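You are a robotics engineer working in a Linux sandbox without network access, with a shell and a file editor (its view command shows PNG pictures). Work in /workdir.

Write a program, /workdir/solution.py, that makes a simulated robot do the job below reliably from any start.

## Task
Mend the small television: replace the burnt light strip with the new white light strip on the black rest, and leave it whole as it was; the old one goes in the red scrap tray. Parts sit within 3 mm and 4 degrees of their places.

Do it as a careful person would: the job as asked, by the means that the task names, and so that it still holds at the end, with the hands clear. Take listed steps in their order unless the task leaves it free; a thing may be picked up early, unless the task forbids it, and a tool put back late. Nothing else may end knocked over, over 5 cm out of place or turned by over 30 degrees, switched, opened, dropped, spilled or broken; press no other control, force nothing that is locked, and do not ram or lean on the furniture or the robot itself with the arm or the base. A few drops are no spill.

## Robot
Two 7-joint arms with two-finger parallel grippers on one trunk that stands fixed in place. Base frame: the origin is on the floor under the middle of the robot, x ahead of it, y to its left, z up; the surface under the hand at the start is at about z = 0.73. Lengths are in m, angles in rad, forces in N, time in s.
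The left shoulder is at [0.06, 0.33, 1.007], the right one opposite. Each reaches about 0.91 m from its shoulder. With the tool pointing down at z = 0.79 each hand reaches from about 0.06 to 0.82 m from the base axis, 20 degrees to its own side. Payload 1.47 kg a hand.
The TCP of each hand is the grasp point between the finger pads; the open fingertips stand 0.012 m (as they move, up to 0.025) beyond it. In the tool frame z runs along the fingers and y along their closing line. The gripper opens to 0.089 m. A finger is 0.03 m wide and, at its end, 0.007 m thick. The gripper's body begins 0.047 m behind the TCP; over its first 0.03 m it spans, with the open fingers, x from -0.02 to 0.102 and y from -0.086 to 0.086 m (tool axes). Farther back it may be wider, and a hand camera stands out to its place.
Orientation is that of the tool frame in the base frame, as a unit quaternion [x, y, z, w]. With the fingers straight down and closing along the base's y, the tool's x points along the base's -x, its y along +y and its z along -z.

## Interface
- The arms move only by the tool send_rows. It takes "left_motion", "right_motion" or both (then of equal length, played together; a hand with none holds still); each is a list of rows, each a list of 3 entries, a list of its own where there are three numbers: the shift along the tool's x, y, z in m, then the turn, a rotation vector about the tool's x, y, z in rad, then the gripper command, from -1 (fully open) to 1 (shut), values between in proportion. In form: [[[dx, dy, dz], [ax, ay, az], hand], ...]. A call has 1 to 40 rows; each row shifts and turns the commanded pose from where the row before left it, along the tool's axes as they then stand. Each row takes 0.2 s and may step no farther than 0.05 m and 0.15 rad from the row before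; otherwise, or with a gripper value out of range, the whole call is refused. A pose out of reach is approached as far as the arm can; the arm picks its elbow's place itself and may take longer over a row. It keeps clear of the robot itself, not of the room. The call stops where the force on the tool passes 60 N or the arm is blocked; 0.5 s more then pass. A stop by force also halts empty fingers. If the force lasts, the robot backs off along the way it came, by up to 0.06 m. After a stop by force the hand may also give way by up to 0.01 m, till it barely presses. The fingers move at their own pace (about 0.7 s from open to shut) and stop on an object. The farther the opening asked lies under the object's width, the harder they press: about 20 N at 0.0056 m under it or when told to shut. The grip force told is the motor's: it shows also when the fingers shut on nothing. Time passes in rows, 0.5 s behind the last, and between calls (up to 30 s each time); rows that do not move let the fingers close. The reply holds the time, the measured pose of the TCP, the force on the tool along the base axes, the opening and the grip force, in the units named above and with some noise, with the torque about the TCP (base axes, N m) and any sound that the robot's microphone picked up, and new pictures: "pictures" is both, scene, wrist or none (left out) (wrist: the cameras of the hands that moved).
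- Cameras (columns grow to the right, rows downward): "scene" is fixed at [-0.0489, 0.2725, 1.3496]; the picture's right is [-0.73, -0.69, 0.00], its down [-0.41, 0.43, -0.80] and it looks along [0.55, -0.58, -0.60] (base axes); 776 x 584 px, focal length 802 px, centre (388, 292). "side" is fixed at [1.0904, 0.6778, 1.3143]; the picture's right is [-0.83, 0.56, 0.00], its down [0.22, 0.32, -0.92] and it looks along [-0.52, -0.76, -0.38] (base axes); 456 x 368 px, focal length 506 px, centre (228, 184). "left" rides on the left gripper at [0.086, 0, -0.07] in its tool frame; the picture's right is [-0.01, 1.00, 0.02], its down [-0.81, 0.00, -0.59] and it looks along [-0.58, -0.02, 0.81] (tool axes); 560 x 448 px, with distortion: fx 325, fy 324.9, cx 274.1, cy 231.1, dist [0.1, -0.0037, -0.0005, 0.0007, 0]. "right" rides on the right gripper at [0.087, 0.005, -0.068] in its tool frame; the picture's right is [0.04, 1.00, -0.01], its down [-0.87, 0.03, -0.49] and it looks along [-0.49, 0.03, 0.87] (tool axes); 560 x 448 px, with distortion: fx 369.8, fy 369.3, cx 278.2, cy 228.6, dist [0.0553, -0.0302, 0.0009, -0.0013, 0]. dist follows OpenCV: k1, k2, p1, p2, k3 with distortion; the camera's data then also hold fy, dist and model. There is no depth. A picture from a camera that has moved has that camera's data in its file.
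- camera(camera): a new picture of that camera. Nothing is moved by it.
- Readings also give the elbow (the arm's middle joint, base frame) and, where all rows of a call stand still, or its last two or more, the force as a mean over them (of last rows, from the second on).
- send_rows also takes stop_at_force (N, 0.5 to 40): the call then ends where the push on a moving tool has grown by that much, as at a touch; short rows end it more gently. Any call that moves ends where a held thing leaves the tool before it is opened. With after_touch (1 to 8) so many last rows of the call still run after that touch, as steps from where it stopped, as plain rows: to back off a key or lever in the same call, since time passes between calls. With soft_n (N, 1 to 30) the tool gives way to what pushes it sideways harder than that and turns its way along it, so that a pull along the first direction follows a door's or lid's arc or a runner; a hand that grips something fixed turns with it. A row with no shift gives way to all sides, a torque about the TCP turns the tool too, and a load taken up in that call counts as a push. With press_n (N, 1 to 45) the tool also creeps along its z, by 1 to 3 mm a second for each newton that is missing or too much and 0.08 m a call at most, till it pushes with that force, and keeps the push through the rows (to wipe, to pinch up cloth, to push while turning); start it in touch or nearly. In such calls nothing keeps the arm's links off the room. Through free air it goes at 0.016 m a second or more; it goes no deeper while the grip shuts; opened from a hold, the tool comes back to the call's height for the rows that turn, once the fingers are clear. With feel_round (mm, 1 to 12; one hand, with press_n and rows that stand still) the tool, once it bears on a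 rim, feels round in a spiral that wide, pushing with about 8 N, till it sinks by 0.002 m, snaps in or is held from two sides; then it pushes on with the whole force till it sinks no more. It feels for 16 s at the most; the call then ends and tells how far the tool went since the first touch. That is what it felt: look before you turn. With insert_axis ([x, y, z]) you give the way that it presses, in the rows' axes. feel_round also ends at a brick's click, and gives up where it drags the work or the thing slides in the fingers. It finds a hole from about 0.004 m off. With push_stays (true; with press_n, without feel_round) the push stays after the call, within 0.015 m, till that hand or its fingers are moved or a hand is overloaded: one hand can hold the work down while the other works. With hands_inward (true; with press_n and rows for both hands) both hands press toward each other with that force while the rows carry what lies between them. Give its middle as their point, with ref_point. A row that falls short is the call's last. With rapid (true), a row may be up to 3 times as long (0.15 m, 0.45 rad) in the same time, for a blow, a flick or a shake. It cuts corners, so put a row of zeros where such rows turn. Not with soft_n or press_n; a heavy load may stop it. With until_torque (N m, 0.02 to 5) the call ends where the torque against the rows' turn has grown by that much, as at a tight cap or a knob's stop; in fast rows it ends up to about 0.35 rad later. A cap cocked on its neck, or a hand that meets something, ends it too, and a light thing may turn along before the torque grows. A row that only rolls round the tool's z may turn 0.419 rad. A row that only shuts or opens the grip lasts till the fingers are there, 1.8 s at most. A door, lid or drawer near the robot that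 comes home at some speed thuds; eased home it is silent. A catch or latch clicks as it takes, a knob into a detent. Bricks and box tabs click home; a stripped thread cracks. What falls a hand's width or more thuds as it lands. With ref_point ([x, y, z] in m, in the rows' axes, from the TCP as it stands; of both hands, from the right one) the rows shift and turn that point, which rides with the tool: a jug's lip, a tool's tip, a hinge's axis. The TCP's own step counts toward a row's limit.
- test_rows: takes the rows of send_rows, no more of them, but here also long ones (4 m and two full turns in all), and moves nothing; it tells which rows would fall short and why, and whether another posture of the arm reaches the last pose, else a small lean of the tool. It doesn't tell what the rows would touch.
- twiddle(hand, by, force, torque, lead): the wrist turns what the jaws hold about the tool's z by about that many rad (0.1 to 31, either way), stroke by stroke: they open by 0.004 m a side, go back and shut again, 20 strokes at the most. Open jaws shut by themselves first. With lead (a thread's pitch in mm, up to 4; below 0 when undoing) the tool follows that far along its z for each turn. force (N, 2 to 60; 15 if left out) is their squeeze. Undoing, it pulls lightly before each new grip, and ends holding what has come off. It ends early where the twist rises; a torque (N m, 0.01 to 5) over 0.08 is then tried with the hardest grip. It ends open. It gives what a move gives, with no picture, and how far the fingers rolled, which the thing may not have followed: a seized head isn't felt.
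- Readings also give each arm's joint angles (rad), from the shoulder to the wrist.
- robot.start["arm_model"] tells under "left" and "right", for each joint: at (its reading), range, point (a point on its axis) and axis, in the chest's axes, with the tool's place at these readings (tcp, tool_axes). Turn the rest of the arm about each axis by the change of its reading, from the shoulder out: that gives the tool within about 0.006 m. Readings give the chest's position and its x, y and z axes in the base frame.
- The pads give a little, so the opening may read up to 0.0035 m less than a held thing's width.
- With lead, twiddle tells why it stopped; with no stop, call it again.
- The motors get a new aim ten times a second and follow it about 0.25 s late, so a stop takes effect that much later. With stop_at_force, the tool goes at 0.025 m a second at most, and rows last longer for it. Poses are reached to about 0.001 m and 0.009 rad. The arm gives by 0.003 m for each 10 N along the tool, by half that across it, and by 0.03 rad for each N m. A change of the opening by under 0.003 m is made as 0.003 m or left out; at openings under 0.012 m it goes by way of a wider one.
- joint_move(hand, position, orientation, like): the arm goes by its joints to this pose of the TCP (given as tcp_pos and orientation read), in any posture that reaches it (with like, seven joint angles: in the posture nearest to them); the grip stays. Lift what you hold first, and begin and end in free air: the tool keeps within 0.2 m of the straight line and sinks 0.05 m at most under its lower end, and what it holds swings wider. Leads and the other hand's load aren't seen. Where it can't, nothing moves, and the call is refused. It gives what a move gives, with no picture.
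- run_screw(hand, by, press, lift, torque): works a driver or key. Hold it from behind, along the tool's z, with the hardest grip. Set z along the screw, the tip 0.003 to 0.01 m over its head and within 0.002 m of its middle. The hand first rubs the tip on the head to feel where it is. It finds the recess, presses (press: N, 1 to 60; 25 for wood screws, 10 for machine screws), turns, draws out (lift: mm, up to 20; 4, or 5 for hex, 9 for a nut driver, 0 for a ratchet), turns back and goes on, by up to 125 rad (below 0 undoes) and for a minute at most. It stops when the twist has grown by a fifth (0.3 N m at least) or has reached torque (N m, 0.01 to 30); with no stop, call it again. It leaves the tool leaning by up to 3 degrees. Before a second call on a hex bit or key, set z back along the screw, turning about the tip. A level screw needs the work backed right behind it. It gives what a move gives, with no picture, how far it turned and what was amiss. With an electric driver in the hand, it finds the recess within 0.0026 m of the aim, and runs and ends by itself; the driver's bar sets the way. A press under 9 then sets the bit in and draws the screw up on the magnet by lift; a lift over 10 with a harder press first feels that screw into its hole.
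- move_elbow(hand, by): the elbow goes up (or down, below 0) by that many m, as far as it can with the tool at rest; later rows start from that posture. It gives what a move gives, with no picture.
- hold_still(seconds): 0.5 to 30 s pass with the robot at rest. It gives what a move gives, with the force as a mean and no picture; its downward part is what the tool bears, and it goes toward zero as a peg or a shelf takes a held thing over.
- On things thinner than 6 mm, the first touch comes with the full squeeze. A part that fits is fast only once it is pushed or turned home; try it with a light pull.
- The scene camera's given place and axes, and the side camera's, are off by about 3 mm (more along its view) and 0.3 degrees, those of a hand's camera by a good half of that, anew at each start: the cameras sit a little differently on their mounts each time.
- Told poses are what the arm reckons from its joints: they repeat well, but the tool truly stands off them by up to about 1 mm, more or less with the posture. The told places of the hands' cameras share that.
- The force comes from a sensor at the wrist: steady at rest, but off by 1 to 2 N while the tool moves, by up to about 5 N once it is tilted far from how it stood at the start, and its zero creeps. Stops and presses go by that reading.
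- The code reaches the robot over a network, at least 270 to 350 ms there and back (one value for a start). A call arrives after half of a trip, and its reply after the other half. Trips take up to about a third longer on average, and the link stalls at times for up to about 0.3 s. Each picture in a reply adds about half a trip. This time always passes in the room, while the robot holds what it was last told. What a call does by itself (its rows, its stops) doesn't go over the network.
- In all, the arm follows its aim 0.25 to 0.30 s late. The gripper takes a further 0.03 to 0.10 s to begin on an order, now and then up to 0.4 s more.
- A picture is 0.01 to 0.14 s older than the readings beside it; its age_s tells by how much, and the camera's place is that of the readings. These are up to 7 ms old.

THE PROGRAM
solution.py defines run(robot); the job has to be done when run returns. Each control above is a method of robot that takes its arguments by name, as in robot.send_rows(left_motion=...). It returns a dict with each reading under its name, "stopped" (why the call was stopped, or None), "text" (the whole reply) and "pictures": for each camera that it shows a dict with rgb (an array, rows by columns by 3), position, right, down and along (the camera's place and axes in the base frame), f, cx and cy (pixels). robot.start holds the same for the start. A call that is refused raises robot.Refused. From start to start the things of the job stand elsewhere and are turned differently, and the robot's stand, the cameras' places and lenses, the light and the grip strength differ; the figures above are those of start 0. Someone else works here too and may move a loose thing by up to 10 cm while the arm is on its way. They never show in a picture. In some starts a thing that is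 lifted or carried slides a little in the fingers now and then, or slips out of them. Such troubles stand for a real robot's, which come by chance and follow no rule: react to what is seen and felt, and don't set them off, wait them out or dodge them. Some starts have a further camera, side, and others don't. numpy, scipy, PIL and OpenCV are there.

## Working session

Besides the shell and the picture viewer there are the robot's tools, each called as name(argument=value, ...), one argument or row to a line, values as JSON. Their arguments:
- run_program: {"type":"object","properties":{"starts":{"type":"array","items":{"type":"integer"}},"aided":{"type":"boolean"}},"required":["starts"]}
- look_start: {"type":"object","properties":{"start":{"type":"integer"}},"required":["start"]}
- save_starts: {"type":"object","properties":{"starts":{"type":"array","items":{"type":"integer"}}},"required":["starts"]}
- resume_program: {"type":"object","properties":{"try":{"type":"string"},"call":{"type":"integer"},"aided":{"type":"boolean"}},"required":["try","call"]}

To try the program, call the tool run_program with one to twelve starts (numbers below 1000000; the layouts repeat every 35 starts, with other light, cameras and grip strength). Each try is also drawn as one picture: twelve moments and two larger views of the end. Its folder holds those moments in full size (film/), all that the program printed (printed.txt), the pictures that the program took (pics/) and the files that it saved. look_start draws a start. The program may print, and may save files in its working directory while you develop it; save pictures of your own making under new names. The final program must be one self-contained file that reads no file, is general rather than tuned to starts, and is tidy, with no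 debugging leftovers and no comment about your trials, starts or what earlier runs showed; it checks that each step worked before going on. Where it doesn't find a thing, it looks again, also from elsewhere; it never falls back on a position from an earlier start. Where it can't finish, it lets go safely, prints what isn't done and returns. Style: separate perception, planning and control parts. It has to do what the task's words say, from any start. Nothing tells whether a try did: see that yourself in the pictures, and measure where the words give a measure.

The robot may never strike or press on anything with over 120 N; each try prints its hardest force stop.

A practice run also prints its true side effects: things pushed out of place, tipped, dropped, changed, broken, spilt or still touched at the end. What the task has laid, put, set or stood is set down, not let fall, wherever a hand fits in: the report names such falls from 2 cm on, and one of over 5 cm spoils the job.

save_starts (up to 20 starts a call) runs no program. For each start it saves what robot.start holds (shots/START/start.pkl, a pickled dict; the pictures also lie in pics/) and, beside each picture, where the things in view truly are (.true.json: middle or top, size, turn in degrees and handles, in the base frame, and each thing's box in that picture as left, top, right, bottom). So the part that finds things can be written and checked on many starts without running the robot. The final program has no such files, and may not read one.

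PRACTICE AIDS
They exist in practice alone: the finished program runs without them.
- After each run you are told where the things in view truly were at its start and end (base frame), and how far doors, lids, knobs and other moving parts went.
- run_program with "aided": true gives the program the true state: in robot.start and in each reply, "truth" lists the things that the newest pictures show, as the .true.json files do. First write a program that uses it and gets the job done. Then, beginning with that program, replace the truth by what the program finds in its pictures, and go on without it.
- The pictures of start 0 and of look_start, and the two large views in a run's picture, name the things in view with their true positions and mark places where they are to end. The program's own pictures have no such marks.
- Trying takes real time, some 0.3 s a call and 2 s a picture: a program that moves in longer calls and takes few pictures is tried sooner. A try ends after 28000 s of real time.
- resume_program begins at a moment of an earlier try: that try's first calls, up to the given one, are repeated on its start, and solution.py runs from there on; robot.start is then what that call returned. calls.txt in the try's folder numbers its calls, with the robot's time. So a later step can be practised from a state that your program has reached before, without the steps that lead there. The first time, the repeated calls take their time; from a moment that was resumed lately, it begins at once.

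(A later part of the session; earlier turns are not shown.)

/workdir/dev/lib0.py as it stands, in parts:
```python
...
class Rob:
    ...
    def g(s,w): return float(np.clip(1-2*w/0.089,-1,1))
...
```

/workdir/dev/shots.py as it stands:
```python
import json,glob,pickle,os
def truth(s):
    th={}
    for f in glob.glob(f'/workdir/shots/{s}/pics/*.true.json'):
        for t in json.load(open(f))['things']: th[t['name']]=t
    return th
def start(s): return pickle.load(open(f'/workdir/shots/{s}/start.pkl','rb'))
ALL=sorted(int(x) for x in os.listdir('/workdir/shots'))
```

```bash
cd /workdir; mkdir -p src; cat > src/10_geometry.py <<'E'
import itertools
from dataclasses import dataclass

import cv2
import numpy as np
from scipy import fft
from scipy.spatial.transform import Rotation

# =============================================================================
# Geometry: poses are 4 x 4 matrices, lengths are in m
# =============================================================================

X, Y, Z = np.eye(3)
HANDS = ("left", "right")
SIDE = {"left": 1.0, "right": -1.0}
OTHER = {"left": "right", "right": "left"}
FULL_OPENING = 0.0889
FINGER_HALF_WIDTH = 0.015


def pose_of(rotation, position):
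    pose = np.eye(4)
    pose[:3, :3], pose[:3, 3] = rotation, position
    return pose


def shift(x=0.0, y=0.0, z=0.0):
    return pose_of(np.eye(3), (x, y, z))


def turn(axis, angle=1.0):
    return pose_of(cv2.Rodrigues(np.asarray(axis, float) * angle)[0], (0, 0, 0))


def inverse(pose):
    return pose_of(pose[:3, :3].T, -pose[:3, :3].T @ pose[:3, 3])


def apply(pose, points):
    return np.asarray(points) @ pose[:3, :3].T + pose[:3, 3]


def rotation_vector(rotation):
    return Rotation.from_matrix(rotation[:3, :3]).as_rotvec()


def yaw_of(pose):
    return np.arctan2(-pose[0, 1], pose[1, 1])


def tilt_of(pose):
    return np.arccos(np.clip(pose[2, 2], -1, 1))


def level(position, yaw):
    return shift(*position) @ turn(Z, yaw)


def unit(vectors):
    return vectors / np.maximum(np.linalg.norm(vectors, axis=-1, keepdims=True), 1e-12)


def difference(pose, other):
    """Distance and angle between two poses."""
    return (np.linalg.norm(pose[:3, 3] - other[:3, 3]),
            np.linalg.norm(rotation_vector(inverse(pose) @ other)))


def facing(pose, like):
    """Of the two alike-looking poses of a symmetric part, the one turned most like `like`."""
    return pose if pose[:3, 1] @ like[:3, 1] >= 0 else pose @ turn(Z, np.pi)


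def box_corners(xs, ys, zs):
    return np.array(list(itertools.product(xs, ys, zs)), float)


def tip_length(opening):
    """How far the fingertips stand beyond the TCP; they swing on 55 mm links."""
    return np.sqrt(0.055 ** 2 - (opening / 2 - 0.009) ** 2) - 0.030


POINT_DOWN = turn(Y, np.pi)

E
cat > src/20_view.py <<'E'

# =============================================================================
# Perception
# =============================================================================

class View:
    """One picture with its camera; a hand's picture also knows the tool's pose and opening."""

    def __init__(self, picture, tool=None, opening=None, mount_error=np.eye(4)):
        self.rgb = np.asarray(picture["rgb"], np.float32)
        self.tool, self.opening = tool, opening
        axes = np.column_stack([picture[key] for key in ("right", "down", "along")])
        self.camera = pose_of(Rotation.from_matrix(axes).as_matrix(), picture["position"])
        self.focal = np.array([picture["f"], picture.get("fy", picture["f"])], float)
        self.centre = np.array([picture["cx"], picture["cy"]], float) - 0.5
        self.distortion = np.array(picture.get("dist", np.zeros(5)), float)
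        self.open_area = np.zeros(self.rgb.shape[:2], np.uint8)
        self.open_area[4:-4, 4:-4] = 1
        self._channels = {}
        if tool is not None:
            self.camera = tool @ mount_error @ inverse(tool) @ self.camera
            self.hide_hand(tool, opening, own=True)

    @property
    def eye(self):
        return self.camera[:3, 3]

    def project(self, points, camera=None):
        """Pixels of points; those well outside the field of view land far off the picture."""
        local = apply(inverse(self.camera if camera is None else camera), points)
        depth = np.maximum(local[..., 2], 1e-3)
        x, y = np.clip(local[..., 0] / depth, -5, 5), np.clip(local[..., 1] / depth, -5, 5)
        k1, k2, p1, p2, k3 = self.distortion
        r2 = np.minimum(x * x + y * y, 1.7)
        radial = 1 + r2 * (k1 + r2 * (k2 + r2 * k3))
        bent = np.stack([x * radial + 2 * p1 * x * y + p2 * (r2 + 2 * x * x),
                         y * radial + 2 * p2 * x * y + p1 * (r2 + 2 * y * y)], -1)
        return bent * self.focal + self.centre

    def on_plane(self, pixel, height):
        """The point at this height that a pixel shows."""
        bent = ((np.asarray(pixel, float) - self.centre) / self.focal).reshape(1, 1, 2)
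        straight = cv2.undistortPoints(bent, np.eye(3), self.distortion).ravel()
        ray = self.camera[:3, :3] @ np.append(straight, 1.0)
        return self.eye + ray * (height - self.eye[2]) / ray[2]

    def hide(self, corners):
        """Leave out of all measurements what a convex body covers."""
        hull = cv2.convexHull(np.rint(self.project(corners)).astype(np.int32))
        cv2.fillConvexPoly(self.open_area, hull, 0)

    def hide_hand(self, tool, opening, own=False):
        pad, tip, spare = opening / 2, tip_length(opening), 0.001 if own else 0.004
        half = FINGER_HALF_WIDTH + spare
        for side in (1, -1):
            for thickness, start in ((0.007, 0.0), (0.015, 0.018), (0.04, 0.04)):
                ys = side * (pad - spare), side * (pad + thickness + spare)
                self.hide(apply(tool, box_corners((-half, half), ys, (tip - start + spare, -0.06))))

    def shows(self, pixels):
        rows, columns = self.open_area.shape
        return self.open_area[np.clip(np.rint(pixels[..., 1]), 0, rows - 1).astype(int),
                              np.clip(np.rint(pixels[..., 0]), 0, columns - 1).astype(int)] > 0

    def channel(self, weights):
        """A mix of the logarithms of red, green and blue, so that the exposure drops out of its steps."""
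        if weights not in self._channels:
            self._channels[weights] = np.log(self.rgb + 20) @ np.float32(weights)
        return self._channels[weights]


def sample(image, pixels):
    flat = pixels.reshape(len(pixels), -1, 2).astype(np.float32)
    values = cv2.remap(image, flat, None, cv2.INTER_LINEAR, borderMode=cv2.BORDER_REPLICATE)
    return values.reshape(pixels.shape[:-1] + image.shape[2:])


BRIGHTNESS, REDNESS, BLUENESS = (0.3, 0.4, 0.3), (1.0, -1.0, 0.0), (-1.0, 0.0, 1.0)


@dataclass
class Edges:
    """Points on a part's edges, with the edge's direction and the side on which the channel is higher."""
    points: np.ndarray
    tangents: np.ndarray
    uphill: np.ndarray

    def __add__(self, other):
        return Edges(*(np.vstack(pair) for pair in zip(vars(self).values(), vars(other).values())))

    def __getitem__(self, chosen):
        return Edges(self.points[chosen], self.tangents[chosen], self.uphill[chosen])

    def moved(self, pose):
        return Edges(apply(pose, self.points), self.tangents @ pose[:3, :3].T, self.uphill @ pose[:3, :3].T)


NO_EDGES = Edges(*np.zeros((3, 0, 3)))


def line(start, end, uphill, spacing):
    start, end = np.array(start, float), np.array(end, float)
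    count = max(2, round(np.linalg.norm(end - start) / spacing))
    points = np.linspace(start, end, count + 2)[1:-1]
    return Edges(points, np.tile(unit(end - start), (count, 1)), np.tile(uphill, (count, 1)).astype(float))


@dataclass
class Matches:
    """Where one view shows a model's edge points, and how many of them it could have shown."""
    view: View
    edges: Edges
    pixels: np.ndarray
    normals: np.ndarray
    expected: int


def match_edges(view, edges, pose, weights, reach, least_step=0.02):
    """Look across each edge, `reach` pixels to either side, for a step of the right sign."""
    placed = edges.moved(pose)
    pixels = view.project(placed.points)
    along = unit(view.project(placed.points + 1e-3 * placed.tangents) - pixels)
    normals = along[:, ::-1] * (1, -1)
    normals *= np.sign(np.sum(normals * (view.project(placed.points + 1e-3 * placed.uphill) - pixels), 1))[:, None]
    seen = view.shows(pixels) & view.shows(pixels + reach * normals) & view.shows(pixels - reach * normals)
    edges, pixels, along, normals = edges[seen], pixels[seen], along[seen], normals[seen]
    if not seen.any():
        return Matches(view, edges, pixels, normals, 0)
    offsets = np.arange(-reach - 1.5, reach + 1.6, 0.5)
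    grid = (pixels[:, None, None] + offsets[None, :, None, None] * normals[:, None, None]
            + np.arange(-2, 3)[None, None, :, None] * along[:, None, None])
    colours = sample(view.rgb, grid).mean(2)
    ahead, behind, offsets = colours[:, 4:], colours[:, :-4], offsets[2:-2]
    steps = np.log((ahead + 20) / (behind + 20)) @ weights
    is_peak = (steps[:, 1:-1] >= steps[:, :-2]) & (steps[:, 1:-1] >= steps[:, 2:])
    merit = np.sqrt(np.maximum(steps[:, 1:-1], 0)) * is_peak * np.exp(-0.5 * (offsets[1:-1] / reach) ** 2)
    index, best = np.arange(len(pixels)), merit.argmax(1) + 1
    # The step's middle is taken in plain intensities: logarithms would draw it to the dark side.
    mix = weights / (ahead[index, best] + behind[index, best] + 40)
    slopes = np.einsum("nkc,nc->nk", ahead - behind, mix) * (np.abs(offsets - offsets[best, None]) <= 1.5)
    slopes = np.maximum(slopes - 0.5 * slopes.max(1, keepdims=True), 1e-9)
    found = pixels + normals * (slopes @ offsets / slopes.sum(1))[:, None]
    good = (merit.max(1) > 0) & (steps[index, best] > least_step)
    return Matches(view, edges[good], found[good], normals[good], len(pixels))


def robust_solve(residuals, freedom, prior, tolerance):
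    """Gauss-Newton on pixel residuals, with each unknown held near `prior` by its `freedom`."""
    values = np.zeros(len(freedom))
    start = residuals(values)
    jacobian = np.column_stack([(residuals(1e-5 * axis) - start) / 1e-5 for axis in np.eye(len(freedom))])
    stiffness = 1 / np.maximum(freedom, 1e-7) ** 2
    errors = start
    for width in tolerance * np.array([3, 2, 1.5, 1, 1, 1]):
        weighted = jacobian.T / (1 + (errors / width) ** 2) ** 2
        values = np.linalg.solve(weighted @ jacobian + np.diag(stiffness), stiffness * prior - weighted @ start)
        errors = start + jacobian @ values
    return values, errors


def nudge(values):
    """A small shift, turn and growth as one matrix."""
    return shift(*values[:3]) @ turn(values[3:6]) @ np.diag([1 + values[6]] * 3 + [1])

E
cat > dev/fingers.py <<'E'
exec(open('/workdir/src/10_geometry.py').read()+open('/workdir/src/20_view.py').read())
import sys;sys.path.insert(0,'/workdir/dev')
from shots import *
np.set_printoptions(suppress=True,precision=3,linewidth=150)
def model(w,P):
    pad,tip=w/2,tip_length(w)+P[0]*1e-3
    out=[]
    for s in(1,-1):
        xb=-0.015+P[1]*1e-3; xf=0.015+P[2]*1e-3; yo=pad+0.007+P[3]*1e-3
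        out+=[line((-0.011,s*pad,tip),(0.011,s*pad,tip),(0,-s,0),0.0015),line((xb,s*pad,tip-0.005),(xb,s*pad,tip-0.022),(0,-s,0),0.0015),
              line((xf,s*(pad+0.002),tip_length(w)),(xf,s*(pad+0.0065),tip_length(w)),(0,0,1),0.0007),line((0.015,s*yo,tip-0.004),(0.015,s*yo,tip-0.014),(0,s,0),0.0015)]
    return out
P=np.zeros(4)
views=[]
for s in ALL:
    d=start(s)
    for h in HANDS:
        T=pose_of(Rotation.from_quat(d[h+'_orientation']).as_matrix(),d[h+'_tcp_pos'])
        v=View(d['pictures'][h]); v.rgb=v.rgb; views.append((v,T,d[h+'_gripper_width']))
for it in range(4):
    E=[];RES=[]
    for v,T,w in views:
        ms=model(w,P); e=sum(ms,NO_EDGES); pose=T.copy()
        for reach in(16,8,4,2):
            m=match_edges(v,e,pose,BRIGHTNESS,reach,0.1)
            x,err=robust_solve(lambda x:np.sum((v.project(apply(pose@shift(*x),m.edges.points))-m.pixels)*m.normals,1),np.full(3,0.01),np.zeros(3),reach/3)
            pose=pose@shift(*x)
        E.append(np.r_[(inverse(T)@pose)[:3,3]*1e3,np.mean(abs(err)<0.7)*len(err)/m.expected])
        r=[]
        for q in ms:
            m=match_edges(v,q,pose,BRIGHTNESS,4,0.1)
            r.append(np.median(np.sum((m.pixels-v.project(apply(pose,m.edges.points)))*m.normals,1)) if len(m.pixels) else np.nan)
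        RES.append(r)
    E=np.array(E);RES=np.array(RES)
    print('P',P,'mean',E.mean(0),'std',E.std(0),'res',np.nanmedian(RES,0),np.nanstd(RES,0))
    r=np.nanmedian(RES,0);r=(r[:4]+r[4:])/2
    P+=np.array([r[0]/1.0,-r[1]/0.7,r[2]/2.4,r[3]/3.5])*0.7
print(np.sort(E[:,3])[:10]);print(abs(E).max(0))
E
python3 dev/fingers.py
```

```text
P [0. 0. 0. 0.] mean [-0.111  0.12  -1.413  0.715] std [1.566 1.041 2.041 0.08 ] res [ 0.034  0.093 -1.839  0.363  0.041  0.109 -1.779  0.455] [0.128 0.306 0.88  0.611 0.251 0.527 0.99  0.625]
P [ 0.026 -0.101 -0.528  0.082] mean [-0.07   0.125 -1.441  0.881] std [1.554 1.034 2.03  0.086] res [ 0.091 -0.032 -0.253  0.169  0.084  0.014 -0.222  0.266] [0.143 0.242 0.516 0.292 0.192 0.453 0.66  0.355]
P [ 0.087 -0.092 -0.597  0.125] mean [-0.061  0.125 -1.466  0.907] std [1.558 1.032 2.032 0.085] res [ 0.025 -0.001 -0.091  0.015  0.044  0.045 -0.046  0.133] [0.148 0.239 0.528 0.259 0.188 0.454 0.669 0.326]
P [ 0.112 -0.114 -0.617  0.14 ] mean [-0.057  0.125 -1.48   0.911] std [1.56  1.031 2.031 0.084] res [-0.001 -0.009 -0.043 -0.019  0.037  0.012 -0.001  0.081] [0.152 0.239 0.536 0.254 0.192 0.451 0.66  0.32 ]
[0.667 0.679 0.679 0.698 0.711 0.738 0.75  0.769 0.769 0.782]
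[3.373 2.586 7.909 1.   ]
```

```bash
cd /workdir; cat >> src/20_view.py <<'E'

def pixel_errors(matches, pose):
    return np.concatenate([np.sum((m.view.project(apply(pose, m.edges.points)) - m.pixels) * m.normals, 1)
                           for m in matches])


def finger_outline():
    """The outline of the open fingertips as the hand's own camera sees it, in the tool frame."""
    pad, tip, back, front = FULL_OPENING / 2, 0.0106, -0.0152, 0.0144
    edges = NO_EDGES
    for side in (1, -1):
        inner, outer = side * pad, side * (pad + 0.0071)
        edges += line((-0.011, inner, tip), (0.011, inner, tip), -side * Y, 0.0015)
        edges += line((back, inner, tip - 0.005), (back, inner, tip - 0.022), -side * Y, 0.0015)
        edges += line((front, inner + side * 0.002, tip), (front, outer - side * 0.0006, tip), Z, 0.0007)
        edges += line((0.015, outer, tip - 0.004), (0.015, outer, tip - 0.014), side * Y, 0.0015)
    return edges


def measure_mount_error(pictures, tools):
    """How a hand's camera sits off its told place, from where it sees its own open fingers."""
    views = [View(picture) for picture in pictures]
    for view, tool in zip(views, tools):
        view.camera = inverse(tool) @ view.camera
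    best, best_share = np.eye(4), 0.0
    for depth in (0.0, -0.005, 0.005):
        pose = shift(-0.6 * depth, 0, 0.8 * depth)
        for reach in (14, 8, 4, 2):
            matches = [match_edges(view, finger_outline(), pose, BRIGHTNESS, reach, 0.1) for view in views]
            step, errors = robust_solve(lambda values: pixel_errors(matches, pose @ shift(*values)),
                                        np.full(3, 0.01), np.zeros(3), reach / 3)
            pose = pose @ shift(*step)
        share = np.sum(np.abs(errors) < 0.7) / max(1, sum(m.expected for m in matches))
        if share > best_share:
            best, best_share = inverse(pose), share
    return best, best_share


class TopView:
    """A level grid on which pictures are laid out as if seen from straight above."""

    def __init__(self, middle, radius, cell):
        self.cell = cell
        self.xs, self.ys = (middle[i] + np.arange(-radius, radius, cell) for i in (0, 1))

    def pixels(self, view, plane):
        """Pixels of the grid's points; `plane` is the pose of the grid."""
        xs, ys = np.meshgrid(self.xs, self.ys, indexing="ij")
        return view.project(apply(plane, np.stack([xs, ys, np.zeros_like(xs)], -1)))

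    def cells(self, points):
        index = np.rint((np.asarray(points)[..., :2] - (self.xs[0], self.ys[0])) / self.cell).astype(int)
        index = np.clip(index, 0, (len(self.xs) - 1, len(self.ys) - 1))
        return index[..., 0], index[..., 1]

E
cat > dev/env.py <<'E'
import glob as _g,sys,pickle,time
for _f in sorted(_g.glob('/workdir/src/[1-9]*.py')): exec(compile(open(_f).read(),_f,'exec'))
sys.path.insert(0,'/workdir/dev')
import shots
np.set_printoptions(suppress=True,precision=4,linewidth=170)
def tool_of(d,h): return pose_of(Rotation.from_quat(d[h+'_orientation']).as_matrix(),d[h+'_tcp_pos'])
_M={}
def mount(s,h):
    if (s,h) not in _M:
        d=shots.start(s); _M[s,h]=measure_mount_error([d['pictures'][h]],[tool_of(d,h)])[0]
    return _M[s,h]
def oldview(f,h='right',s=0):
    d=pickle.load(open('/workdir/runs/'+f+'.pkl','rb'))
    return View(d['pic'],tool_of(d['read'],h),d['read'][h+'_gripper_width'],mount(s,h))
E
cat > dev/t.py <<'E'
exec(open('/workdir/dev/env.py').read())
L=[]
for s in range(35):
    t=shots.truth(s);c=t['small television case'];sc=t['silver-framed screen'];st=t['white light strip'];tr=t['red scrap tray']
    k=(c['size'][0]+st['size'][0]+tr['size'][0])/(0.258+0.22+0.26);z=c['foot_top_z'][0]
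    L.append(np.r_[c['size'],sc['size'],sc['foot_top_z'][1]-z,st['size'],tr['size'],t['scrap']['top'][2]-z if 'scrap' in t else np.nan]/k)
    if s==0:print(k)
    if st['tilt']: print(s,st['tilt'],np.array(st['foot_top_z'])-z)
print(np.nanmean(L,0)*1000); print(mount(0,'right')[:3,3],mount(0,'left')[:3,3])
ims=[]
for f,z in (('010_start0/r1',0.7435),('010_start0/r3',0.7435),('010_start0/r1',0.7673),('009_start0/r2',0.7793)):
    v=oldview(f); g=TopView((0,0),0.14,0.0004); px=g.pixels(v,level((0.564,-0.145,z),np.radians(-16)))
    im=np.ascontiguousarray(sample(v.rgb,px).astype(np.uint8)[:,:,::-1]); 
    for k in range(0,700,25): im[k,::5]=(0,0,255);im[::5,k]=(0,0,255)
    ims.append(im[125:-124])
cv2.imwrite('/workdir/pics/a.png',np.vstack([np.hstack(ims[:2]),np.hstack(ims[2:])]))
E
python3 dev/t.py
```

```text
0.991869918699187
12 4 [0.002 0.028]
13 4 [0.    0.025]
16 4 [0.    0.025]
17 5 [0.    0.028]
24 4 [0.    0.026]
31 4 [0.002 0.025]
[257.9471 160.0373  38.0402 265.4248 167.4015  28.9966  61.0408 220.0506  17.9793   9.4734 260.0023  70.0314  22.0317   4.0832]
[-0.     -0.0009  0.0004] [ 0.0033 -0.0004 -0.0033]
```

View /workdir/pics/a.png

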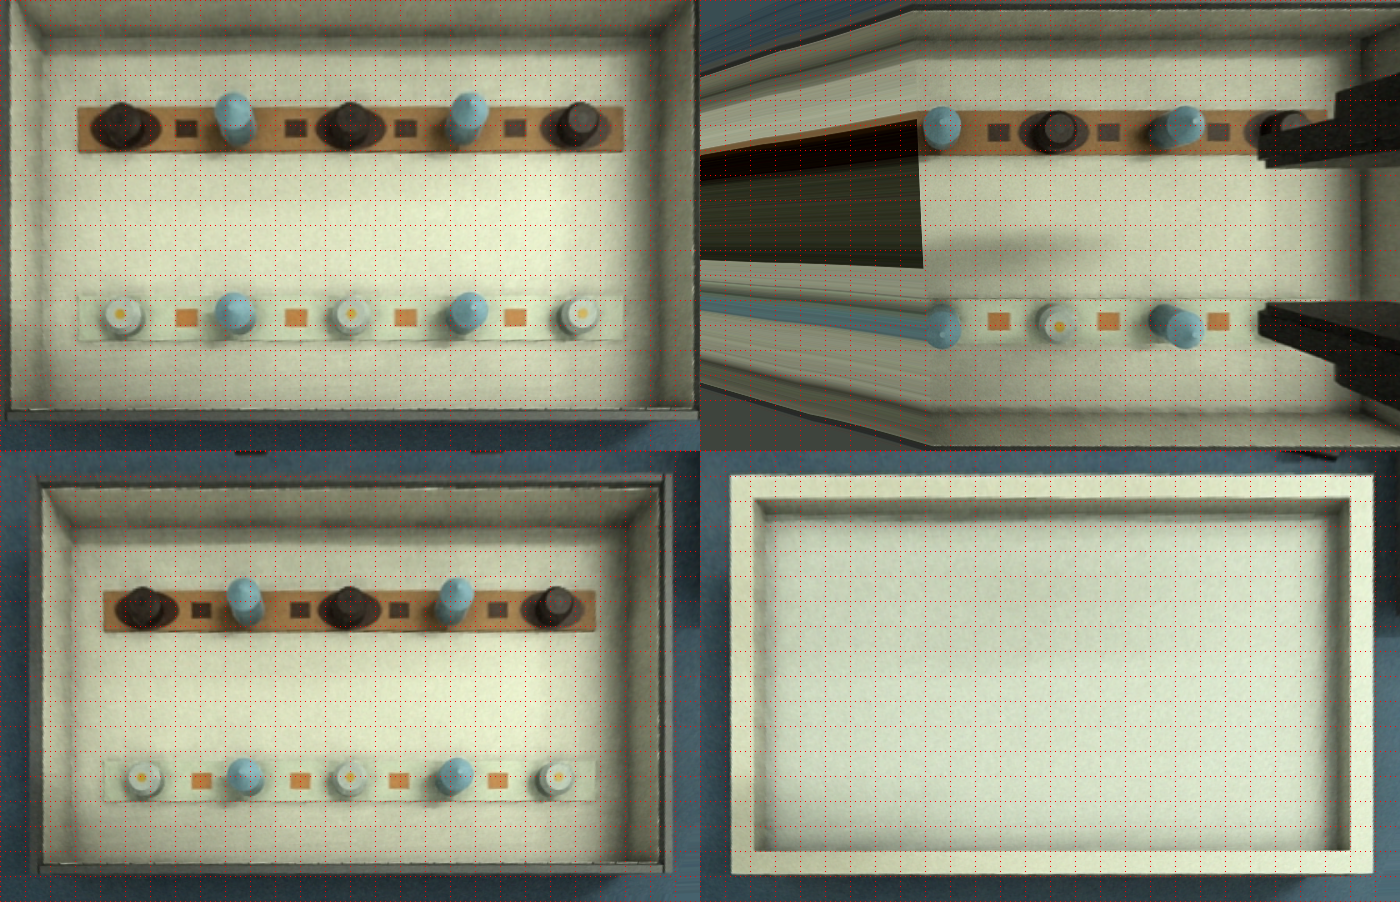

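```bash
cd /workdir; cat > src/30_parts.py <<'E'

# --- What the parts look like. Sizes are nominal; one measured factor scales them all. ---

def rectangle(half, uphill_inward, spacing, middle=(0, 0, 0)):
    """The four sides of a level rectangle, each with its outward direction."""
    for across, along in ((X, Y), (Y, X)):
        for outward in (across, -across):
            mid, reach = middle + outward * np.append(half, 0), along * np.append(half, 0)
            yield line(mid - reach, mid + reach, -outward if uphill_inward else outward, spacing), outward


def wall_angle(edges, wall_normal, depth, eye):
    """Under what angle an eye sees the wall below each edge point; negative where it is hidden."""
    sight = eye - edges.points
    return depth * (sight @ wall_normal) / np.sum(sight ** 2, 1)


class Part:
    """A part's long axis is its y. Its edges depend on where the eye is, in the part's frame."""
    channel = BRIGHTNESS
    search_cell = 0.0025

    def __init__(self, scale):
        self.scale = scale

    def edges(self, eye=None):
        raise NotImplementedError

    def plausible(self, views, pose):
        return True

    def corners(self, margin=0.0):
        (x, y), (low, high) = self.half + margin, self.heights
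        return box_corners((-x, x), (-y, y), (low - margin, high + margin))


class Panel(Part):
    """A sheet in a raised bright rim; the origin is in the middle, level with the rim's top."""

    def __init__(self, scale, name, half, rim, recess, side_height, height, seat_height, dark):
        super().__init__(scale)
        self.name, self.dark = name, dark
        self.half = scale * np.array(half)
        self.rim, self.recess, self.side_height, self.height, self.seat_height = (
            scale * np.array([rim, recess, side_height, height, seat_height]))
        self.heights = (-self.height, 0.0)

    def edges(self, eye=None):
        found = NO_EDGES
        for half, sign, depth in ((self.half, 1, self.side_height), (self.half - self.rim, -1, self.recess)):
            for side, outward in rectangle(half, sign > 0, 0.005):
                if eye is not None:
                    angle = wall_angle(side, sign * outward, depth, eye)
                    side = side[(angle < 0.001) | (angle > 0.012)]
                found += side
        return found

    def plausible(self, views, pose):
        ring = sum((side for side, _ in rectangle(self.half - self.rim / 2, True, 0.02)), NO_EDGES).points
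        rim, sheet = (typical(views, apply(pose, points), BRIGHTNESS) for points in (ring, 0.55 * ring))
        return np.isnan(rim - sheet) or (rim - sheet > 0.35) == self.dark


def screen_part(scale):
    return Panel(scale, "screen", (0.0837, 0.1327), rim=0.0137, recess=0.009, side_height=0.029,
                 height=0.029, seat_height=0.023, dark=True)


def diffuser_part(scale):
    return Panel(scale, "diffuser", (0.080, 0.129), rim=0.009, recess=0.010, side_height=0.012,
                 height=0.017, seat_height=0.012, dark=False)


class Strip(Part):
    """A light strip; the origin is in the middle of the board's upper face."""
    search_cell = 0.0015

    def __init__(self, scale, burnt):
        super().__init__(scale)
        self.burnt, self.name = burnt, "burnt strip" if burnt else "new strip"
        self.half = scale * np.array([0.009, 0.110])
        self.thickness, self.lens_width = scale * 0.002, scale * 0.015
        self.heights = (-self.thickness, scale * 0.0075)

    def pads(self):
        size, spots = self.scale * np.array([0.0035, 0.0045]), self.scale * np.array([-0.066, -0.022, 0.022, 0.066])
        return sum((side for y in spots for side, _ in rectangle(size, False, 0.0025, y * Y)), NO_EDGES)

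    def edges(self, eye=None):
        outline = sum((side for side, _ in rectangle(self.half, not self.burnt, 0.004)), NO_EDGES)
        from_lens = np.abs(outline.points[:, 1:2] / self.scale - (-0.09, 0, 0.09)).min(1)
        return self.pads() + outline[from_lens > 0.012]

    def board_redness(self, views, pose):
        spots = box_corners((-0.0065, 0.0065), (-0.066, -0.03, -0.022, 0.022, 0.03, 0.066), (0,))
        return typical(views, apply(pose, self.scale * spots), REDNESS)

    def plausible(self, views, pose):
        pads = box_corners((0,), (-0.066, -0.022, 0.022, 0.066), (0,))
        pads_redder = typical(views, apply(pose, self.scale * pads), REDNESS) - self.board_redness(views, pose)
        return pads_redder < 0.05 if self.burnt else pads_redder > 0.05


class Case(Part):
    """The open case; the origin is in the middle, level with the rim's top."""
    name = "case"
    search_cell = 0.002

    def __init__(self, scale):
        super().__init__(scale)
        self.half, self.inner = scale * np.array([[0.080, 0.129], [0.077, 0.126]])
        self.height, self.depth, self.pin_height = scale * np.array([0.038, 0.026, 0.009])
        self.heights = (-self.height, 0.0)
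        self.strip = Strip(scale, burnt=False)
        self.fixed_seats = (-1, 1)

    def seat(self, side):
        return shift(side * 0.038 * self.scale, 0, self.strip.thickness - self.depth)

    def pin(self, side, end):
        """Where a post's foot is when the post is home."""
        return self.seat(side) @ shift(y=end * 0.045 * self.scale)

    def edges(self, eye=None):
        found = sum((self.strip.pads().moved(self.seat(side)) for side in self.fixed_seats), NO_EDGES)
        for side, outward in rectangle(self.inner, True, 0.005):
            if eye is not None and wall_angle(side, -outward, 1.0, eye)[0] > 0:
                side = side.moved(shift(z=-0.0015 * self.scale))    # the white lining ends below the rim
            found += side
        return found


class Tray(Part):
    """The scrap tray; the origin is in the middle, level with the rim's top."""
    name = "scrap tray"
    channel = REDNESS

    def __init__(self, scale):
        super().__init__(scale)
        self.half = scale * np.array([0.035, 0.130])
        self.height, self.depth = scale * 0.022, scale * 0.018
        self.heights = (-self.height, 0.0)

    def edges(self, eye=None):
        found = NO_EDGES
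        for side, outward in rectangle(self.half, True, 0.006):
            if eye is not None:
                wall_shows = wall_angle(side, outward, 1.0, eye)[0] > 0
                side = side.moved(shift(z=0.0015 - self.height if wall_shows else -0.0015))
            found += side
        return found

    def plausible(self, views, pose):
        floor = box_corners((-0.015, 0.015), np.linspace(-0.1, 0.1, 6), (-self.depth / 2,))
        return typical(views, apply(pose, floor), REDNESS) > 0.4


def typical(views, points, weights):
    """The median of a channel over those points that the views show; NaN if they show none."""
    values = []
    for view in views:
        pixels = view.project(points)
        values.extend(sample(view.channel(weights), pixels)[view.shows(pixels)])
    return np.median(values) if values else np.nan


# --- Finding a part: a coarse search over a plane, then a fit of its edges in the pictures. ---

LEVEL_AT_HEIGHT = np.array([1, 1, 0, 0, 0, 1, 0]) * 0.02
LEVEL = np.array([1, 1, 1, 0, 0, 1, 0]) * 0.02
ANY_POSE = np.array([1, 1, 1, 2, 2, 2, 0]) * 0.02
ANY_SIZE = np.array([0, 0, 0, 0, 0, 0, 1]) * 0.05


@dataclass
class Sighting:
    pose: np.ndarray
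    growth: float    # size relative to the model
    support: int     # edge points that the pictures confirm
    share: float     # ... as a share of those in view


def fit(part, views, guess, freedom, slack=0.005):
    """Refine a pose that is at most about `slack` off."""
    pose, total = guess, np.zeros(7)
    for fraction in (1, 0.7, 0.45, 0.25, 0.1, 0):
        matches, reaches = [], []
        for view in views:
            pixels_per_metre = view.focal[0] / np.linalg.norm(view.eye - pose[:3, 3])
            reaches.append(np.clip(round(fraction * slack * pixels_per_metre), 2, 30))
            edges = part.edges(apply(np.linalg.inv(pose), view.eye))
            matches.append(match_edges(view, edges, pose, part.channel, reaches[-1]))
        if sum(len(m.pixels) for m in matches) < 12:
            return Sighting(guess, 1.0, 0, 0.0)
        step, errors = robust_solve(lambda values: pixel_errors(matches, pose @ nudge(values)),
                                    freedom, -total, max(reaches) / 2.5)
        pose, total = pose @ nudge(step), total + step
    growth, support = np.linalg.norm(pose[:3, 0]), int(np.sum(np.abs(errors) < 1.2))
    return Sighting(pose_of(pose[:3, :3] / growth, pose[:3, 3]), growth, support,
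                    support / sum(m.expected for m in matches))


def slope_field(part, views, grid, plane):
    """Directions in which the part's channel rises on a plane, as complex numbers of at most unit size."""
    field, count = 0j, 0.0
    for view in views:
        pixels = grid.pixels(view, plane)
        image = cv2.GaussianBlur(sample(view.channel(part.channel), pixels), (0, 0), 0.9)
        seen = cv2.erode(view.shows(pixels).astype(np.uint8), np.ones((5, 5)))
        along_x, along_y = np.gradient(image)
        slope = along_x + 1j * along_y
        field, count = field + seen * slope / (np.abs(slope) + 0.04), count + seen
    return (field / np.sqrt(np.maximum(count, 1))).astype(np.complex64)


def search(part, views, plane, radius, yaw_range=np.pi / 2, count=3):
    """The likeliest poses, with scores, within `radius` of a plane's origin and `yaw_range` of its axes."""
    grid = TopView((0, 0), radius + np.linalg.norm(part.half) + 0.005, part.search_cell)
    size = (fft.next_fast_len(len(grid.xs)),) * 2
    spectrum = fft.fft2(slope_field(part, views, grid, plane), size)
    near = np.hypot(grid.xs[:, None], grid.ys) <= radius
    edges, peaks = part.edges(), []
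    for yaw in np.arange(-yaw_range, yaw_range, np.radians(1.5)):
        turned, pattern = edges.moved(turn(Z, yaw)), np.zeros(size, np.complex64)
        cells = np.rint(turned.points[:, :2] / grid.cell).astype(int)
        np.add.at(pattern, tuple(cells.T), turned.uphill[:, 0] + 1j * turned.uphill[:, 1])
        scores = fft.ifft2(spectrum * np.conj(fft.fft2(pattern))).real[:len(near), :len(near)] * near
        i, j = np.unravel_index(scores.argmax(), scores.shape)
        peaks.append((scores[i, j] / len(cells), plane @ level((grid.xs[i], grid.ys[j], 0), yaw)))
    distinct = []
    for score, pose in sorted(peaks, key=lambda peak: -peak[0]):
        gaps = [difference(pose, other) for _, other in distinct]
        if len(distinct) < count and all(distance > 0.008 or angle > 0.1 for distance, angle in gaps):
            distinct.append((score, pose))
    return distinct


def best_sighting(part, views, guesses, freedom, slack=0.005, least_share=0.5):
    """The best supported fit that looks like the part, or None."""
    sightings = [fit(part, views, guess, freedom, slack) for guess in guesses]
    sightings = [s for s in sightings if s.share >= least_share and s.support >= 25 and part.plausible(views, s.pose)]
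    return max(sightings, key=lambda s: s.support * s.share, default=None)


def find_closed_set(views, plane, radius):
    """The screen's pose and the parts' scale while neither that nor the height is known, or None."""
    found = []
    for view in views:
        peaks = []
        for scale in (0.92, 0.96, 1.0, 1.04, 1.08):
            part = screen_part(scale)
            part.search_cell = 0.005
            peaks += [(score, pose, part) for score, pose in search(part, [view], plane, radius, count=1)]
        _, guess, part = max(peaks, key=lambda peak: peak[0])
        alone = best_sighting(part, [view], [guess], LEVEL_AT_HEIGHT + ANY_SIZE, 0.008)
        if alone:
            found.append((alone.support * alone.share, alone.pose, part.scale * alone.growth))
    return max(found, key=lambda entry: entry[0])[1:] if found else None

E
cat > dev/t.py <<'E'
exec(open('/workdir/dev/env.py').read())
for s in shots.ALL:
    d=shots.start(s);t=shots.truth(s);t0=time.time()
    V=[View(p,tool_of(d,c),d[c+'_gripper_width'],mount(s,c)) if c in HANDS else View(p) for c,p in d['pictures'].items()]
    r=find_closed_set(V,shift(0.55,0,0.79),0.6); t1=time.time()
    sc=t['silver-framed screen'];k=sc['size'][0]/0.2654; zt=t['small television case']['foot_top_z'][0]
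    def err(p,tt): return '(%.1f %.1f, %.1f)'%(*((p[:2,3]-tt['centre'][:2])*1e3),(np.degrees(yaw_of(p))-tt['yaw'])%180-90)
    o='%d '%s+('None' if r is None else err(r[0],sc)+' k %.3f'%(r[1]/k))
    for part,n,z in((Strip(k,False),'white light strip',0.014),(Tray(k),'red scrap tray',0.016)):
        if n not in t: continue
        o+=' | '
        best=[]
        for v,c in zip(V,d['pictures']):
            if c=='side':continue
            pk=search(part,[v],shift(*t[n]['centre'][:2],zt+z),0.15)
            b=best_sighting(part,[v],[p@shift(z=0.006*(n[0]=='r')) for _,p in pk],LEVEL_AT_HEIGHT)
            o+=c[0]+':'+('-' if b is None else err(b.pose,t[n])+'%d/%.2f'%(b.support,b.share))+' '
    print(o,'%.1f'%(t1-t0),flush=True)
E
timeout 570 python3 dev/t.py
```

```text
0 (-0.3 0.6, -0.7) k 1.001 | s:(7.4 0.7, 0.1)132/0.97 r:- l:(1.1 1.0, -0.2)136/1.00  | s:(6.8 -1.4, 0.2)110/1.00 r:(2.3 1.6, 0.4)54/0.87 l:-  2.6
1 (9.2 5.9, -0.6) k 1.027 | s:(-5.5 -3.8, -0.2)146/1.00 r:- l:(0.1 0.7, 0.1)146/1.00  | s:(-6.3 -6.3, -0.3)114/1.00 r:(2.0 0.5, -0.4)114/1.00 l:(1.6 -0.6, -0.8)50/1.00  2.7
2 (3.2 -1.6, -0.1) k 1.009 | s:(2.6 1.8, -0.5)142/1.00 r:(0.5 -0.6, -0.1)71/1.00 l:(0.2 0.5, -0.4)142/1.00  | s:- r:(2.3 -1.4, -0.1)113/0.99 l:-  2.7
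3 (-2.3 -16.8, 0.1) k 1.020 | s:(-3.8 -10.0, -0.5)141/0.97 r:- l:-  | s:(-5.0 -23.2, -0.4)107/0.89 r:- l:-  2.6
4 (0.4 5.2, -0.1) k 0.990 | s:(6.6 2.4, 0.4)121/0.98 r:- l:(0.2 0.3, 0.2)79/1.00  | s:(7.3 2.2, -0.2)104/1.00 r:(-1.2 0.8, -0.5)57/1.00 l:-  2.7
5 (8.2 -8.4, 0.3) k 1.014 | s:(4.7 -5.6, 0.6)137/0.96 r:- l:(-1.4 -0.5, 0.5)97/1.00  | s:(7.3 -12.0, 0.7)114/1.00 r:- l:-  2.6
6 (-1.3 1.5, 0.5) k 0.987 | s:(-9.4 -4.9, -0.5)142/1.00 r:(-9.7 -138.4, 0.0)57/0.51 l:(4.0 45.1, -0.0)60/0.71  | s:(-14.0 -7.7, -0.0)111/0.97 r:(0.1 -0.6, 0.3)58/0.98 l:-  2.6
7 (8.1 4.5, -0.2) k 1.027 | s:(7.4 11.3, -0.2)133/0.99 r:- l:(1.1 0.8, -0.1)121/0.96  | s:(6.6 11.4, 1.7)69/0.64 r:(1.8 0.4, 0.4)57/1.00 l:-  2.6
8 (-1.9 -0.5, 0.0) k 1.004 | s:(-0.6 1.1, -0.3)124/1.00 r:(4.7 -41.8, -0.0)41/0.76 l:(1.2 0.3, -0.1)90/1.00  | s:(-1.9 -0.2, 0.0)102/1.00 r:(1.2 -0.7, 0.4)102/1.00 l:-  2.6
9 (14.1 -2.6, -0.1) k 1.036 | s:(-4.1 -3.8, -0.3)139/0.95 r:(0.5 0.5, -0.5)96/1.00 l:(1.1 -0.3, -0.4)146/1.00  | s:- r:(2.2 -0.7, 0.2)113/0.99 l:(0.4 11.2, 0.4)55/0.77  2.5
10 (-3.5 -3.7, -0.2) k 1.001 | s:(-8.0 -2.7, 0.2)142/1.00 r:(2.6 2.5, -0.1)71/1.00 l:(0.1 -0.2, 0.0)142/1.00  | s:(-8.6 -5.6, 0.4)113/0.99 r:(2.7 1.0, 0.1)108/0.95 l:-  2.5
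11 (7.9 -2.3, 0.3) k 1.025 | s:(8.6 -2.3, -0.2)137/0.99 r:- l:(1.4 -0.8, 0.0)138/1.00  | s:(8.5 12.0, 0.3)55/0.50 r:(1.7 0.1, 0.2)99/0.90 l:-  2.5
12 (2.7 0.4, 0.5) k 1.001 | s:(0.7 -0.6, -1.3)114/0.78 r:(-0.4 -3.6, -1.9)84/0.91 l:(-0.3 -1.0, -1.6)130/0.89  | s:- r:(3.4 1.3, -0.4)107/0.93 l:-  2.5
13 (11.8 -5.3, 0.2) k 1.022 | s:(-2.9 -3.2, 3.2)131/0.92 r:(0.4 -0.1, 1.0)81/0.91 l:-  | s:(3.6 -7.4, 0.4)102/0.89 r:(2.2 0.2, 0.3)111/0.97 l:-  2.5
14 (1.0 -1.5, 0.1) k 1.002 | s:(1.5 -0.2, 0.5)136/1.00 r:(-2.3 1.2, 0.5)68/1.00 l:(0.0 0.9, 0.7)126/1.00  | s:(0.9 -1.9, 0.2)110/1.00 r:(-0.1 1.0, 0.4)106/0.96 l:-  2.5
15 (1.2 1.2, 0.5) k 1.001 | s:(3.9 -6.3, -0.4)128/1.00 r:(1.2 0.8, -0.4)128/1.00 l:(1.4 0.1, -0.3)123/1.00  | s:(4.0 -6.9, 0.3)106/1.00 r:(2.9 0.7, 0.4)94/0.97 l:-  2.5
16 (0.3 3.2, -0.6) k 0.992 | s:(3.0 1.0, 3.6)131/0.92 r:- l:(-0.4 0.4, -0.6)115/0.86  | s:(-0.2 -0.3, -0.2)112/1.00 r:(1.9 -0.3, -0.6)55/1.00 l:-  2.5
17 (-0.6 -3.0, -0.2) k 1.008 | s:(-0.3 1.9, 0.5)108/0.78 r:- l:(-0.5 1.7, -2.7)122/0.88  | s:(-0.7 6.0, 0.1)110/1.00 r:(2.5 0.7, 0.1)110/1.00 l:-  2.5
18 (-4.7 1.7, 0.0) k 1.002 | s:(2.4 -1.2, 0.0)136/1.00 r:- l:(0.1 1.4, 0.1)136/1.00  | s:(0.7 -3.6, -0.6)110/1.00 r:(0.7 0.8, -0.0)110/1.00 l:-  2.5
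19 (14.8 -5.8, -0.5) k 1.047 | s:(-5.0 -4.2, -0.3)142/1.00 r:(-3.0 -1.5, 3.9)35/0.74 l:(1.1 0.3, -0.5)142/1.00  | s:(-4.7 -8.3, 0.6)112/1.00 r:(1.5 0.4, 0.2)109/0.97 l:-  2.6
20 (0.9 -1.2, 0.2) k 1.011 | s:(-3.0 -1.5, -0.3)128/1.00 r:- l:(0.0 0.3, -0.4)128/1.00  | s:(-4.1 -3.7, 0.2)106/1.00 r:(1.5 -0.5, 0.3)52/1.00 l:(0.9 5.8, 0.5)30/0.77  2.5
21 (8.1 -3.7, 0.3) k 1.023 | s:(11.4 5.3, 0.6)124/1.00 r:- l:(1.8 -0.3, 0.1)124/1.00  | s:(18.4 22.2, 0.4)85/0.82 r:(2.2 0.2, 0.2)104/1.00 l:-  2.6
22 (-2.8 -11.8, 0.5) k 1.010 | s:(7.8 -7.8, 0.8)124/1.00 r:- l:-  | s:(9.7 -11.0, 0.7)104/1.00 r:(0.2 0.2, 0.5)104/1.00 l:-  2.6
23 (-10.7 -8.1, -0.5) k 1.024 | s:(-9.5 3.7, -0.6)146/1.00 r:(0.9 -0.2, -0.4)146/1.00 l:(-0.1 0.3, -0.5)146/1.00  | s:(-9.2 1.6, -0.0)99/0.82 r:(2.3 -2.0, -0.0)107/0.89 l:-  2.6
24 (-4.6 -0.7, -0.5) k 0.989 | s:(3.2 1.1, -2.8)126/0.98 r:(-2.8 -1.6, 3.1)115/0.93 l:(-3.6 1.4, -0.4)114/0.89  | s:(2.4 -2.4, 0.4)106/1.00 r:(-1.7 1.9, 0.0)105/0.99 l:(-5.2 10.6, 0.3)51/0.89  2.5
25 (2.2 -4.3, 0.0) k 1.007 | s:(-1.0 2.9, 0.6)146/1.00 r:(0.7 -0.1, 0.3)127/1.00 l:(-0.2 1.2, 0.3)146/1.00  | s:(-1.4 1.4, -0.4)115/0.99 r:(1.7 0.7, -0.4)114/1.00 l:-  2.8
26 (-9.3 -6.4, 0.4) k 1.006 | s:(-9.4 -5.4, -0.1)124/1.00 r:- l:(0.5 1.2, -0.6)124/1.00  | s:(-9.9 -6.5, -0.4)104/1.00 r:(1.4 1.7, -0.2)101/0.97 l:(-6.3 12.1, -1.3)32/0.70  3.3
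27 (1.6 0.8, -0.3) k 1.009 | s:(-2.5 4.7, -0.1)134/1.00 r:(10.6 -43.1, -0.2)80/0.84 l:(-0.1 -2.5, 0.0)134/1.00  | s:- r:(3.1 0.0, -0.4)108/1.00 l:(-1.2 7.3, -0.2)62/0.81  3.5
28 (9.0 -6.5, 0.3) k 1.004 | s:(8.3 -6.9, 0.1)123/0.99 r:- l:-  | s:(9.9 -7.7, 0.8)104/1.00 r:- l:-  3.4
29 (4.5 1.9, 0.2) k 0.992 | s:(2.6 -3.2, 0.1)122/0.98 r:- l:(0.2 0.4, 0.1)124/1.00  | s:(-4.0 24.3, 0.2)82/0.79 r:(0.7 1.8, 0.2)102/0.98 l:(-1.0 13.3, 0.2)27/0.73  3.3
30 (-4.8 -9.9, 0.3) k 1.022 | s:(-7.2 0.1, -0.6)137/0.96 r:(-23.0 -36.9, -0.5)102/0.85 l:(1.6 1.6, -0.4)142/1.00  | s:(-8.4 -2.2, 0.3)112/1.00 r:(1.6 -0.0, 0.1)112/1.00 l:-  3.3
31 (-1.2 1.7, 0.4) k 0.986 | s:(0.1 6.4, 2.6)115/0.93 r:(1.2 -43.0, -0.5)70/0.80 l:(1.0 2.8, -0.4)51/0.78  | s:(-2.2 5.7, 0.5)90/0.88 r:(0.1 0.2, 0.2)101/0.99 l:-  3.4
32 (9.6 2.1, -0.3) k 1.031 | s:(5.8 -2.6, -0.6)138/1.00 r:- l:(0.7 0.6, -0.4)138/1.00  | s:- r:(2.1 0.3, -0.2)44/1.00 l:-  3.3
33 (0.9 -0.5, 0.3) k 1.000 | s:(-2.1 -4.8, -0.0)142/1.00 r:(1.3 -1.2, -0.2)106/1.00 l:(1.0 -0.7, 0.3)101/1.00  | s:(-4.5 26.8, -0.1)91/0.81 r:(2.6 0.4, 0.1)97/1.00 l:-  3.3
34 (-3.8 -1.9, -0.4) k 0.986 | s:(-1.0 -6.7, -0.1)142/1.00 r:- l:(-0.1 0.0, -0.1)142/1.00  | s:- r:(2.3 0.8, -0.0)106/0.93 l:-  3.2
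35 (6.4 -8.9, -0.1) k 1.000 | s:(7.6 -9.0, 0.4)136/1.00 r:- l:(2.5 0.6, 0.4)118/0.98  | s:(9.2 -10.2, 0.4)110/1.00 r:(1.8 1.4, 0.2)42/1.00 l:-  3.3
44 (12.1 -12.1, -0.2) k 1.021 | s:(2.5 -1.4, -0.5)146/1.00 r:- l:(0.5 -1.0, -0.2)146/1.00  | s:- r:(2.9 1.2, 0.2)111/0.97 l:-  3.3
47 (-5.6 1.2, 0.5) k 0.996 | s:(-5.4 -2.3, 0.1)121/0.83 r:(2.2 -3.9, -1.9)93/0.89 l:(-1.5 0.6, -1.9)127/0.91  | s:(-3.9 -3.5, -0.6)102/0.88 r:(3.8 0.3, -0.8)111/0.96 l:-  3.4
49 (11.5 -8.3, 0.4) k 1.012 | s:(8.1 -6.2, 0.9)136/1.00 r:(-0.3 0.7, 0.5)73/1.00 l:(0.6 2.1, 0.4)136/1.00  | s:- r:(1.1 0.2, 0.2)110/1.00 l:-  3.3
50 (4.0 -1.4, 0.5) k 1.008 | s:(1.6 1.2, -0.7)128/1.00 r:(-0.6 -0.4, -0.2)127/1.00 l:(2.9 -2.1, -0.5)128/1.00  | s:(0.6 0.9, 0.1)106/1.00 r:(1.3 -0.1, 0.1)78/0.96 l:-  3.1
53 (2.4 -5.3, 0.1) k 1.005 | s:(3.4 -0.2, 0.1)136/1.00 r:- l:(1.3 0.4, 0.3)136/1.00  | s:(3.4 -2.2, -0.4)110/1.00 r:(1.8 -0.1, -0.2)108/0.98 l:-  3.3
59 (6.3 4.7, -0.0) k 0.983 | s:(8.3 6.0, -3.0)112/0.88 r:(1.0 -2.7, 3.1)121/0.95 l:(-2.3 3.0, -1.3)112/0.88  | s:(6.2 4.8, 0.3)90/0.85 r:(2.8 -0.8, 0.2)106/1.00 l:(-6.1 15.0, 1.3)27/0.63  3.4
63 (5.0 -1.9, 0.1) k 1.005 | s:(5.1 -1.2, -0.2)121/0.98 r:- l:-  | s:(4.7 -2.2, 0.6)104/1.00 r:- l:-  3.4
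65 (-3.8 -8.1, 0.5) k 1.012 | s:(-6.2 -1.1, -0.3)142/1.00 r:(4.4 1.9, -0.9)73/1.00 l:(0.2 -0.4, -0.5)142/1.00  | s:(-6.3 -3.1, 0.2)112/1.00 r:(3.7 0.6, -0.1)111/0.99 l:(2.0 7.5, 1.2)37/0.77  3.3
67 (9.6 2.2, -0.3) k 1.033 | s:(5.8 12.8, -0.6)138/1.00 r:(1.3 2.9, -0.4)66/1.00 l:(1.9 1.1, -0.7)138/1.00  | s:- r:(2.4 1.1, -0.2)48/1.00 l:-  3.6
70 (2.9 5.4, -0.3) k 1.000 | s:(3.2 5.2, 0.2)135/0.99 r:- l:(1.8 0.3, 0.2)100/1.00  | s:(3.6 6.0, 0.4)110/1.00 r:- l:-  3.5
82 (0.3 6.2, 0.4) k 0.994 | s:(-1.3 -9.0, -2.0)118/0.81 r:(-0.5 -3.6, -1.7)65/0.96 l:(0.1 0.0, -1.6)138/0.95  | s:(5.2 -11.1, -0.0)113/0.97 r:(3.1 2.1, -0.3)106/0.91 l:-  3.5
84 (2.2 -1.8, 0.2) k 1.007 | s:(0.3 1.0, 0.6)136/1.00 r:(-0.1 1.5, 0.3)136/1.00 l:(0.6 1.0, 0.7)114/1.00  | s:- r:(0.3 1.0, -0.0)90/0.99 l:-  3.5
85 (3.2 -4.9, 0.1) k 1.005 | s:(2.6 -5.3, -0.8)128/1.00 r:(2.0 0.9, -0.6)128/1.00 l:(0.8 -0.6, -0.5)128/1.00  3.4
94 (5.7 0.1, -0.3) k 1.006 | s:(37.5 -23.8, 1.3)108/0.84 r:(-1.3 -3.2, 3.2)115/0.95 l:(-1.2 1.2, 0.0)112/0.88  | s:(10.2 -1.9, 0.3)106/1.00 r:(1.5 -0.4, 0.5)99/1.00 l:(-1.0 9.1, 0.2)62/0.83  3.7
100 (-7.6 -5.6, 0.1) k 1.011 | s:(-9.2 3.9, -0.8)142/1.00 r:- l:(1.1 -0.1, -0.7)142/1.00  | s:(-11.0 2.3, -0.2)112/1.00 r:(2.5 2.0, 0.2)101/0.90 l:-  3.5
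102 (7.9 2.8, -0.1) k 1.030 | s:(-2.4 -1.1, -0.3)138/1.00 r:- l:(1.4 -1.0, -0.3)138/1.00  | s:- r:(1.2 0.3, -0.1)59/1.00 l:-  3.5
105 (1.2 -2.1, -0.4) k 1.007 | s:(-5.2 6.5, -0.2)134/0.99 r:- l:(1.7 -1.4, 0.0)136/1.00  | s:(-6.4 8.3, 0.1)96/0.87 r:(0.7 1.6, -0.1)61/1.00 l:-  3.4
120 (-0.4 8.9, 0.4) k 0.993 | s:(0.2 8.9, -0.5)128/1.00 r:(-3.0 -1.4, 0.2)80/0.90 l:(1.2 0.1, -0.6)123/1.00  | s:(-2.2 10.8, 0.0)106/1.00 r:(-0.7 -0.9, 0.8)91/0.86 l:-  2.8
137 (5.6 -6.2, -0.3) k 1.011 | s:(4.9 3.4, -0.5)138/1.00 r:(-21.9 -38.6, 1.5)35/0.60 l:(0.9 0.7, -0.5)138/1.00  | s:(14.3 15.9, -0.6)75/0.68 r:(1.0 0.0, -0.2)83/0.99 l:-  2.9
```

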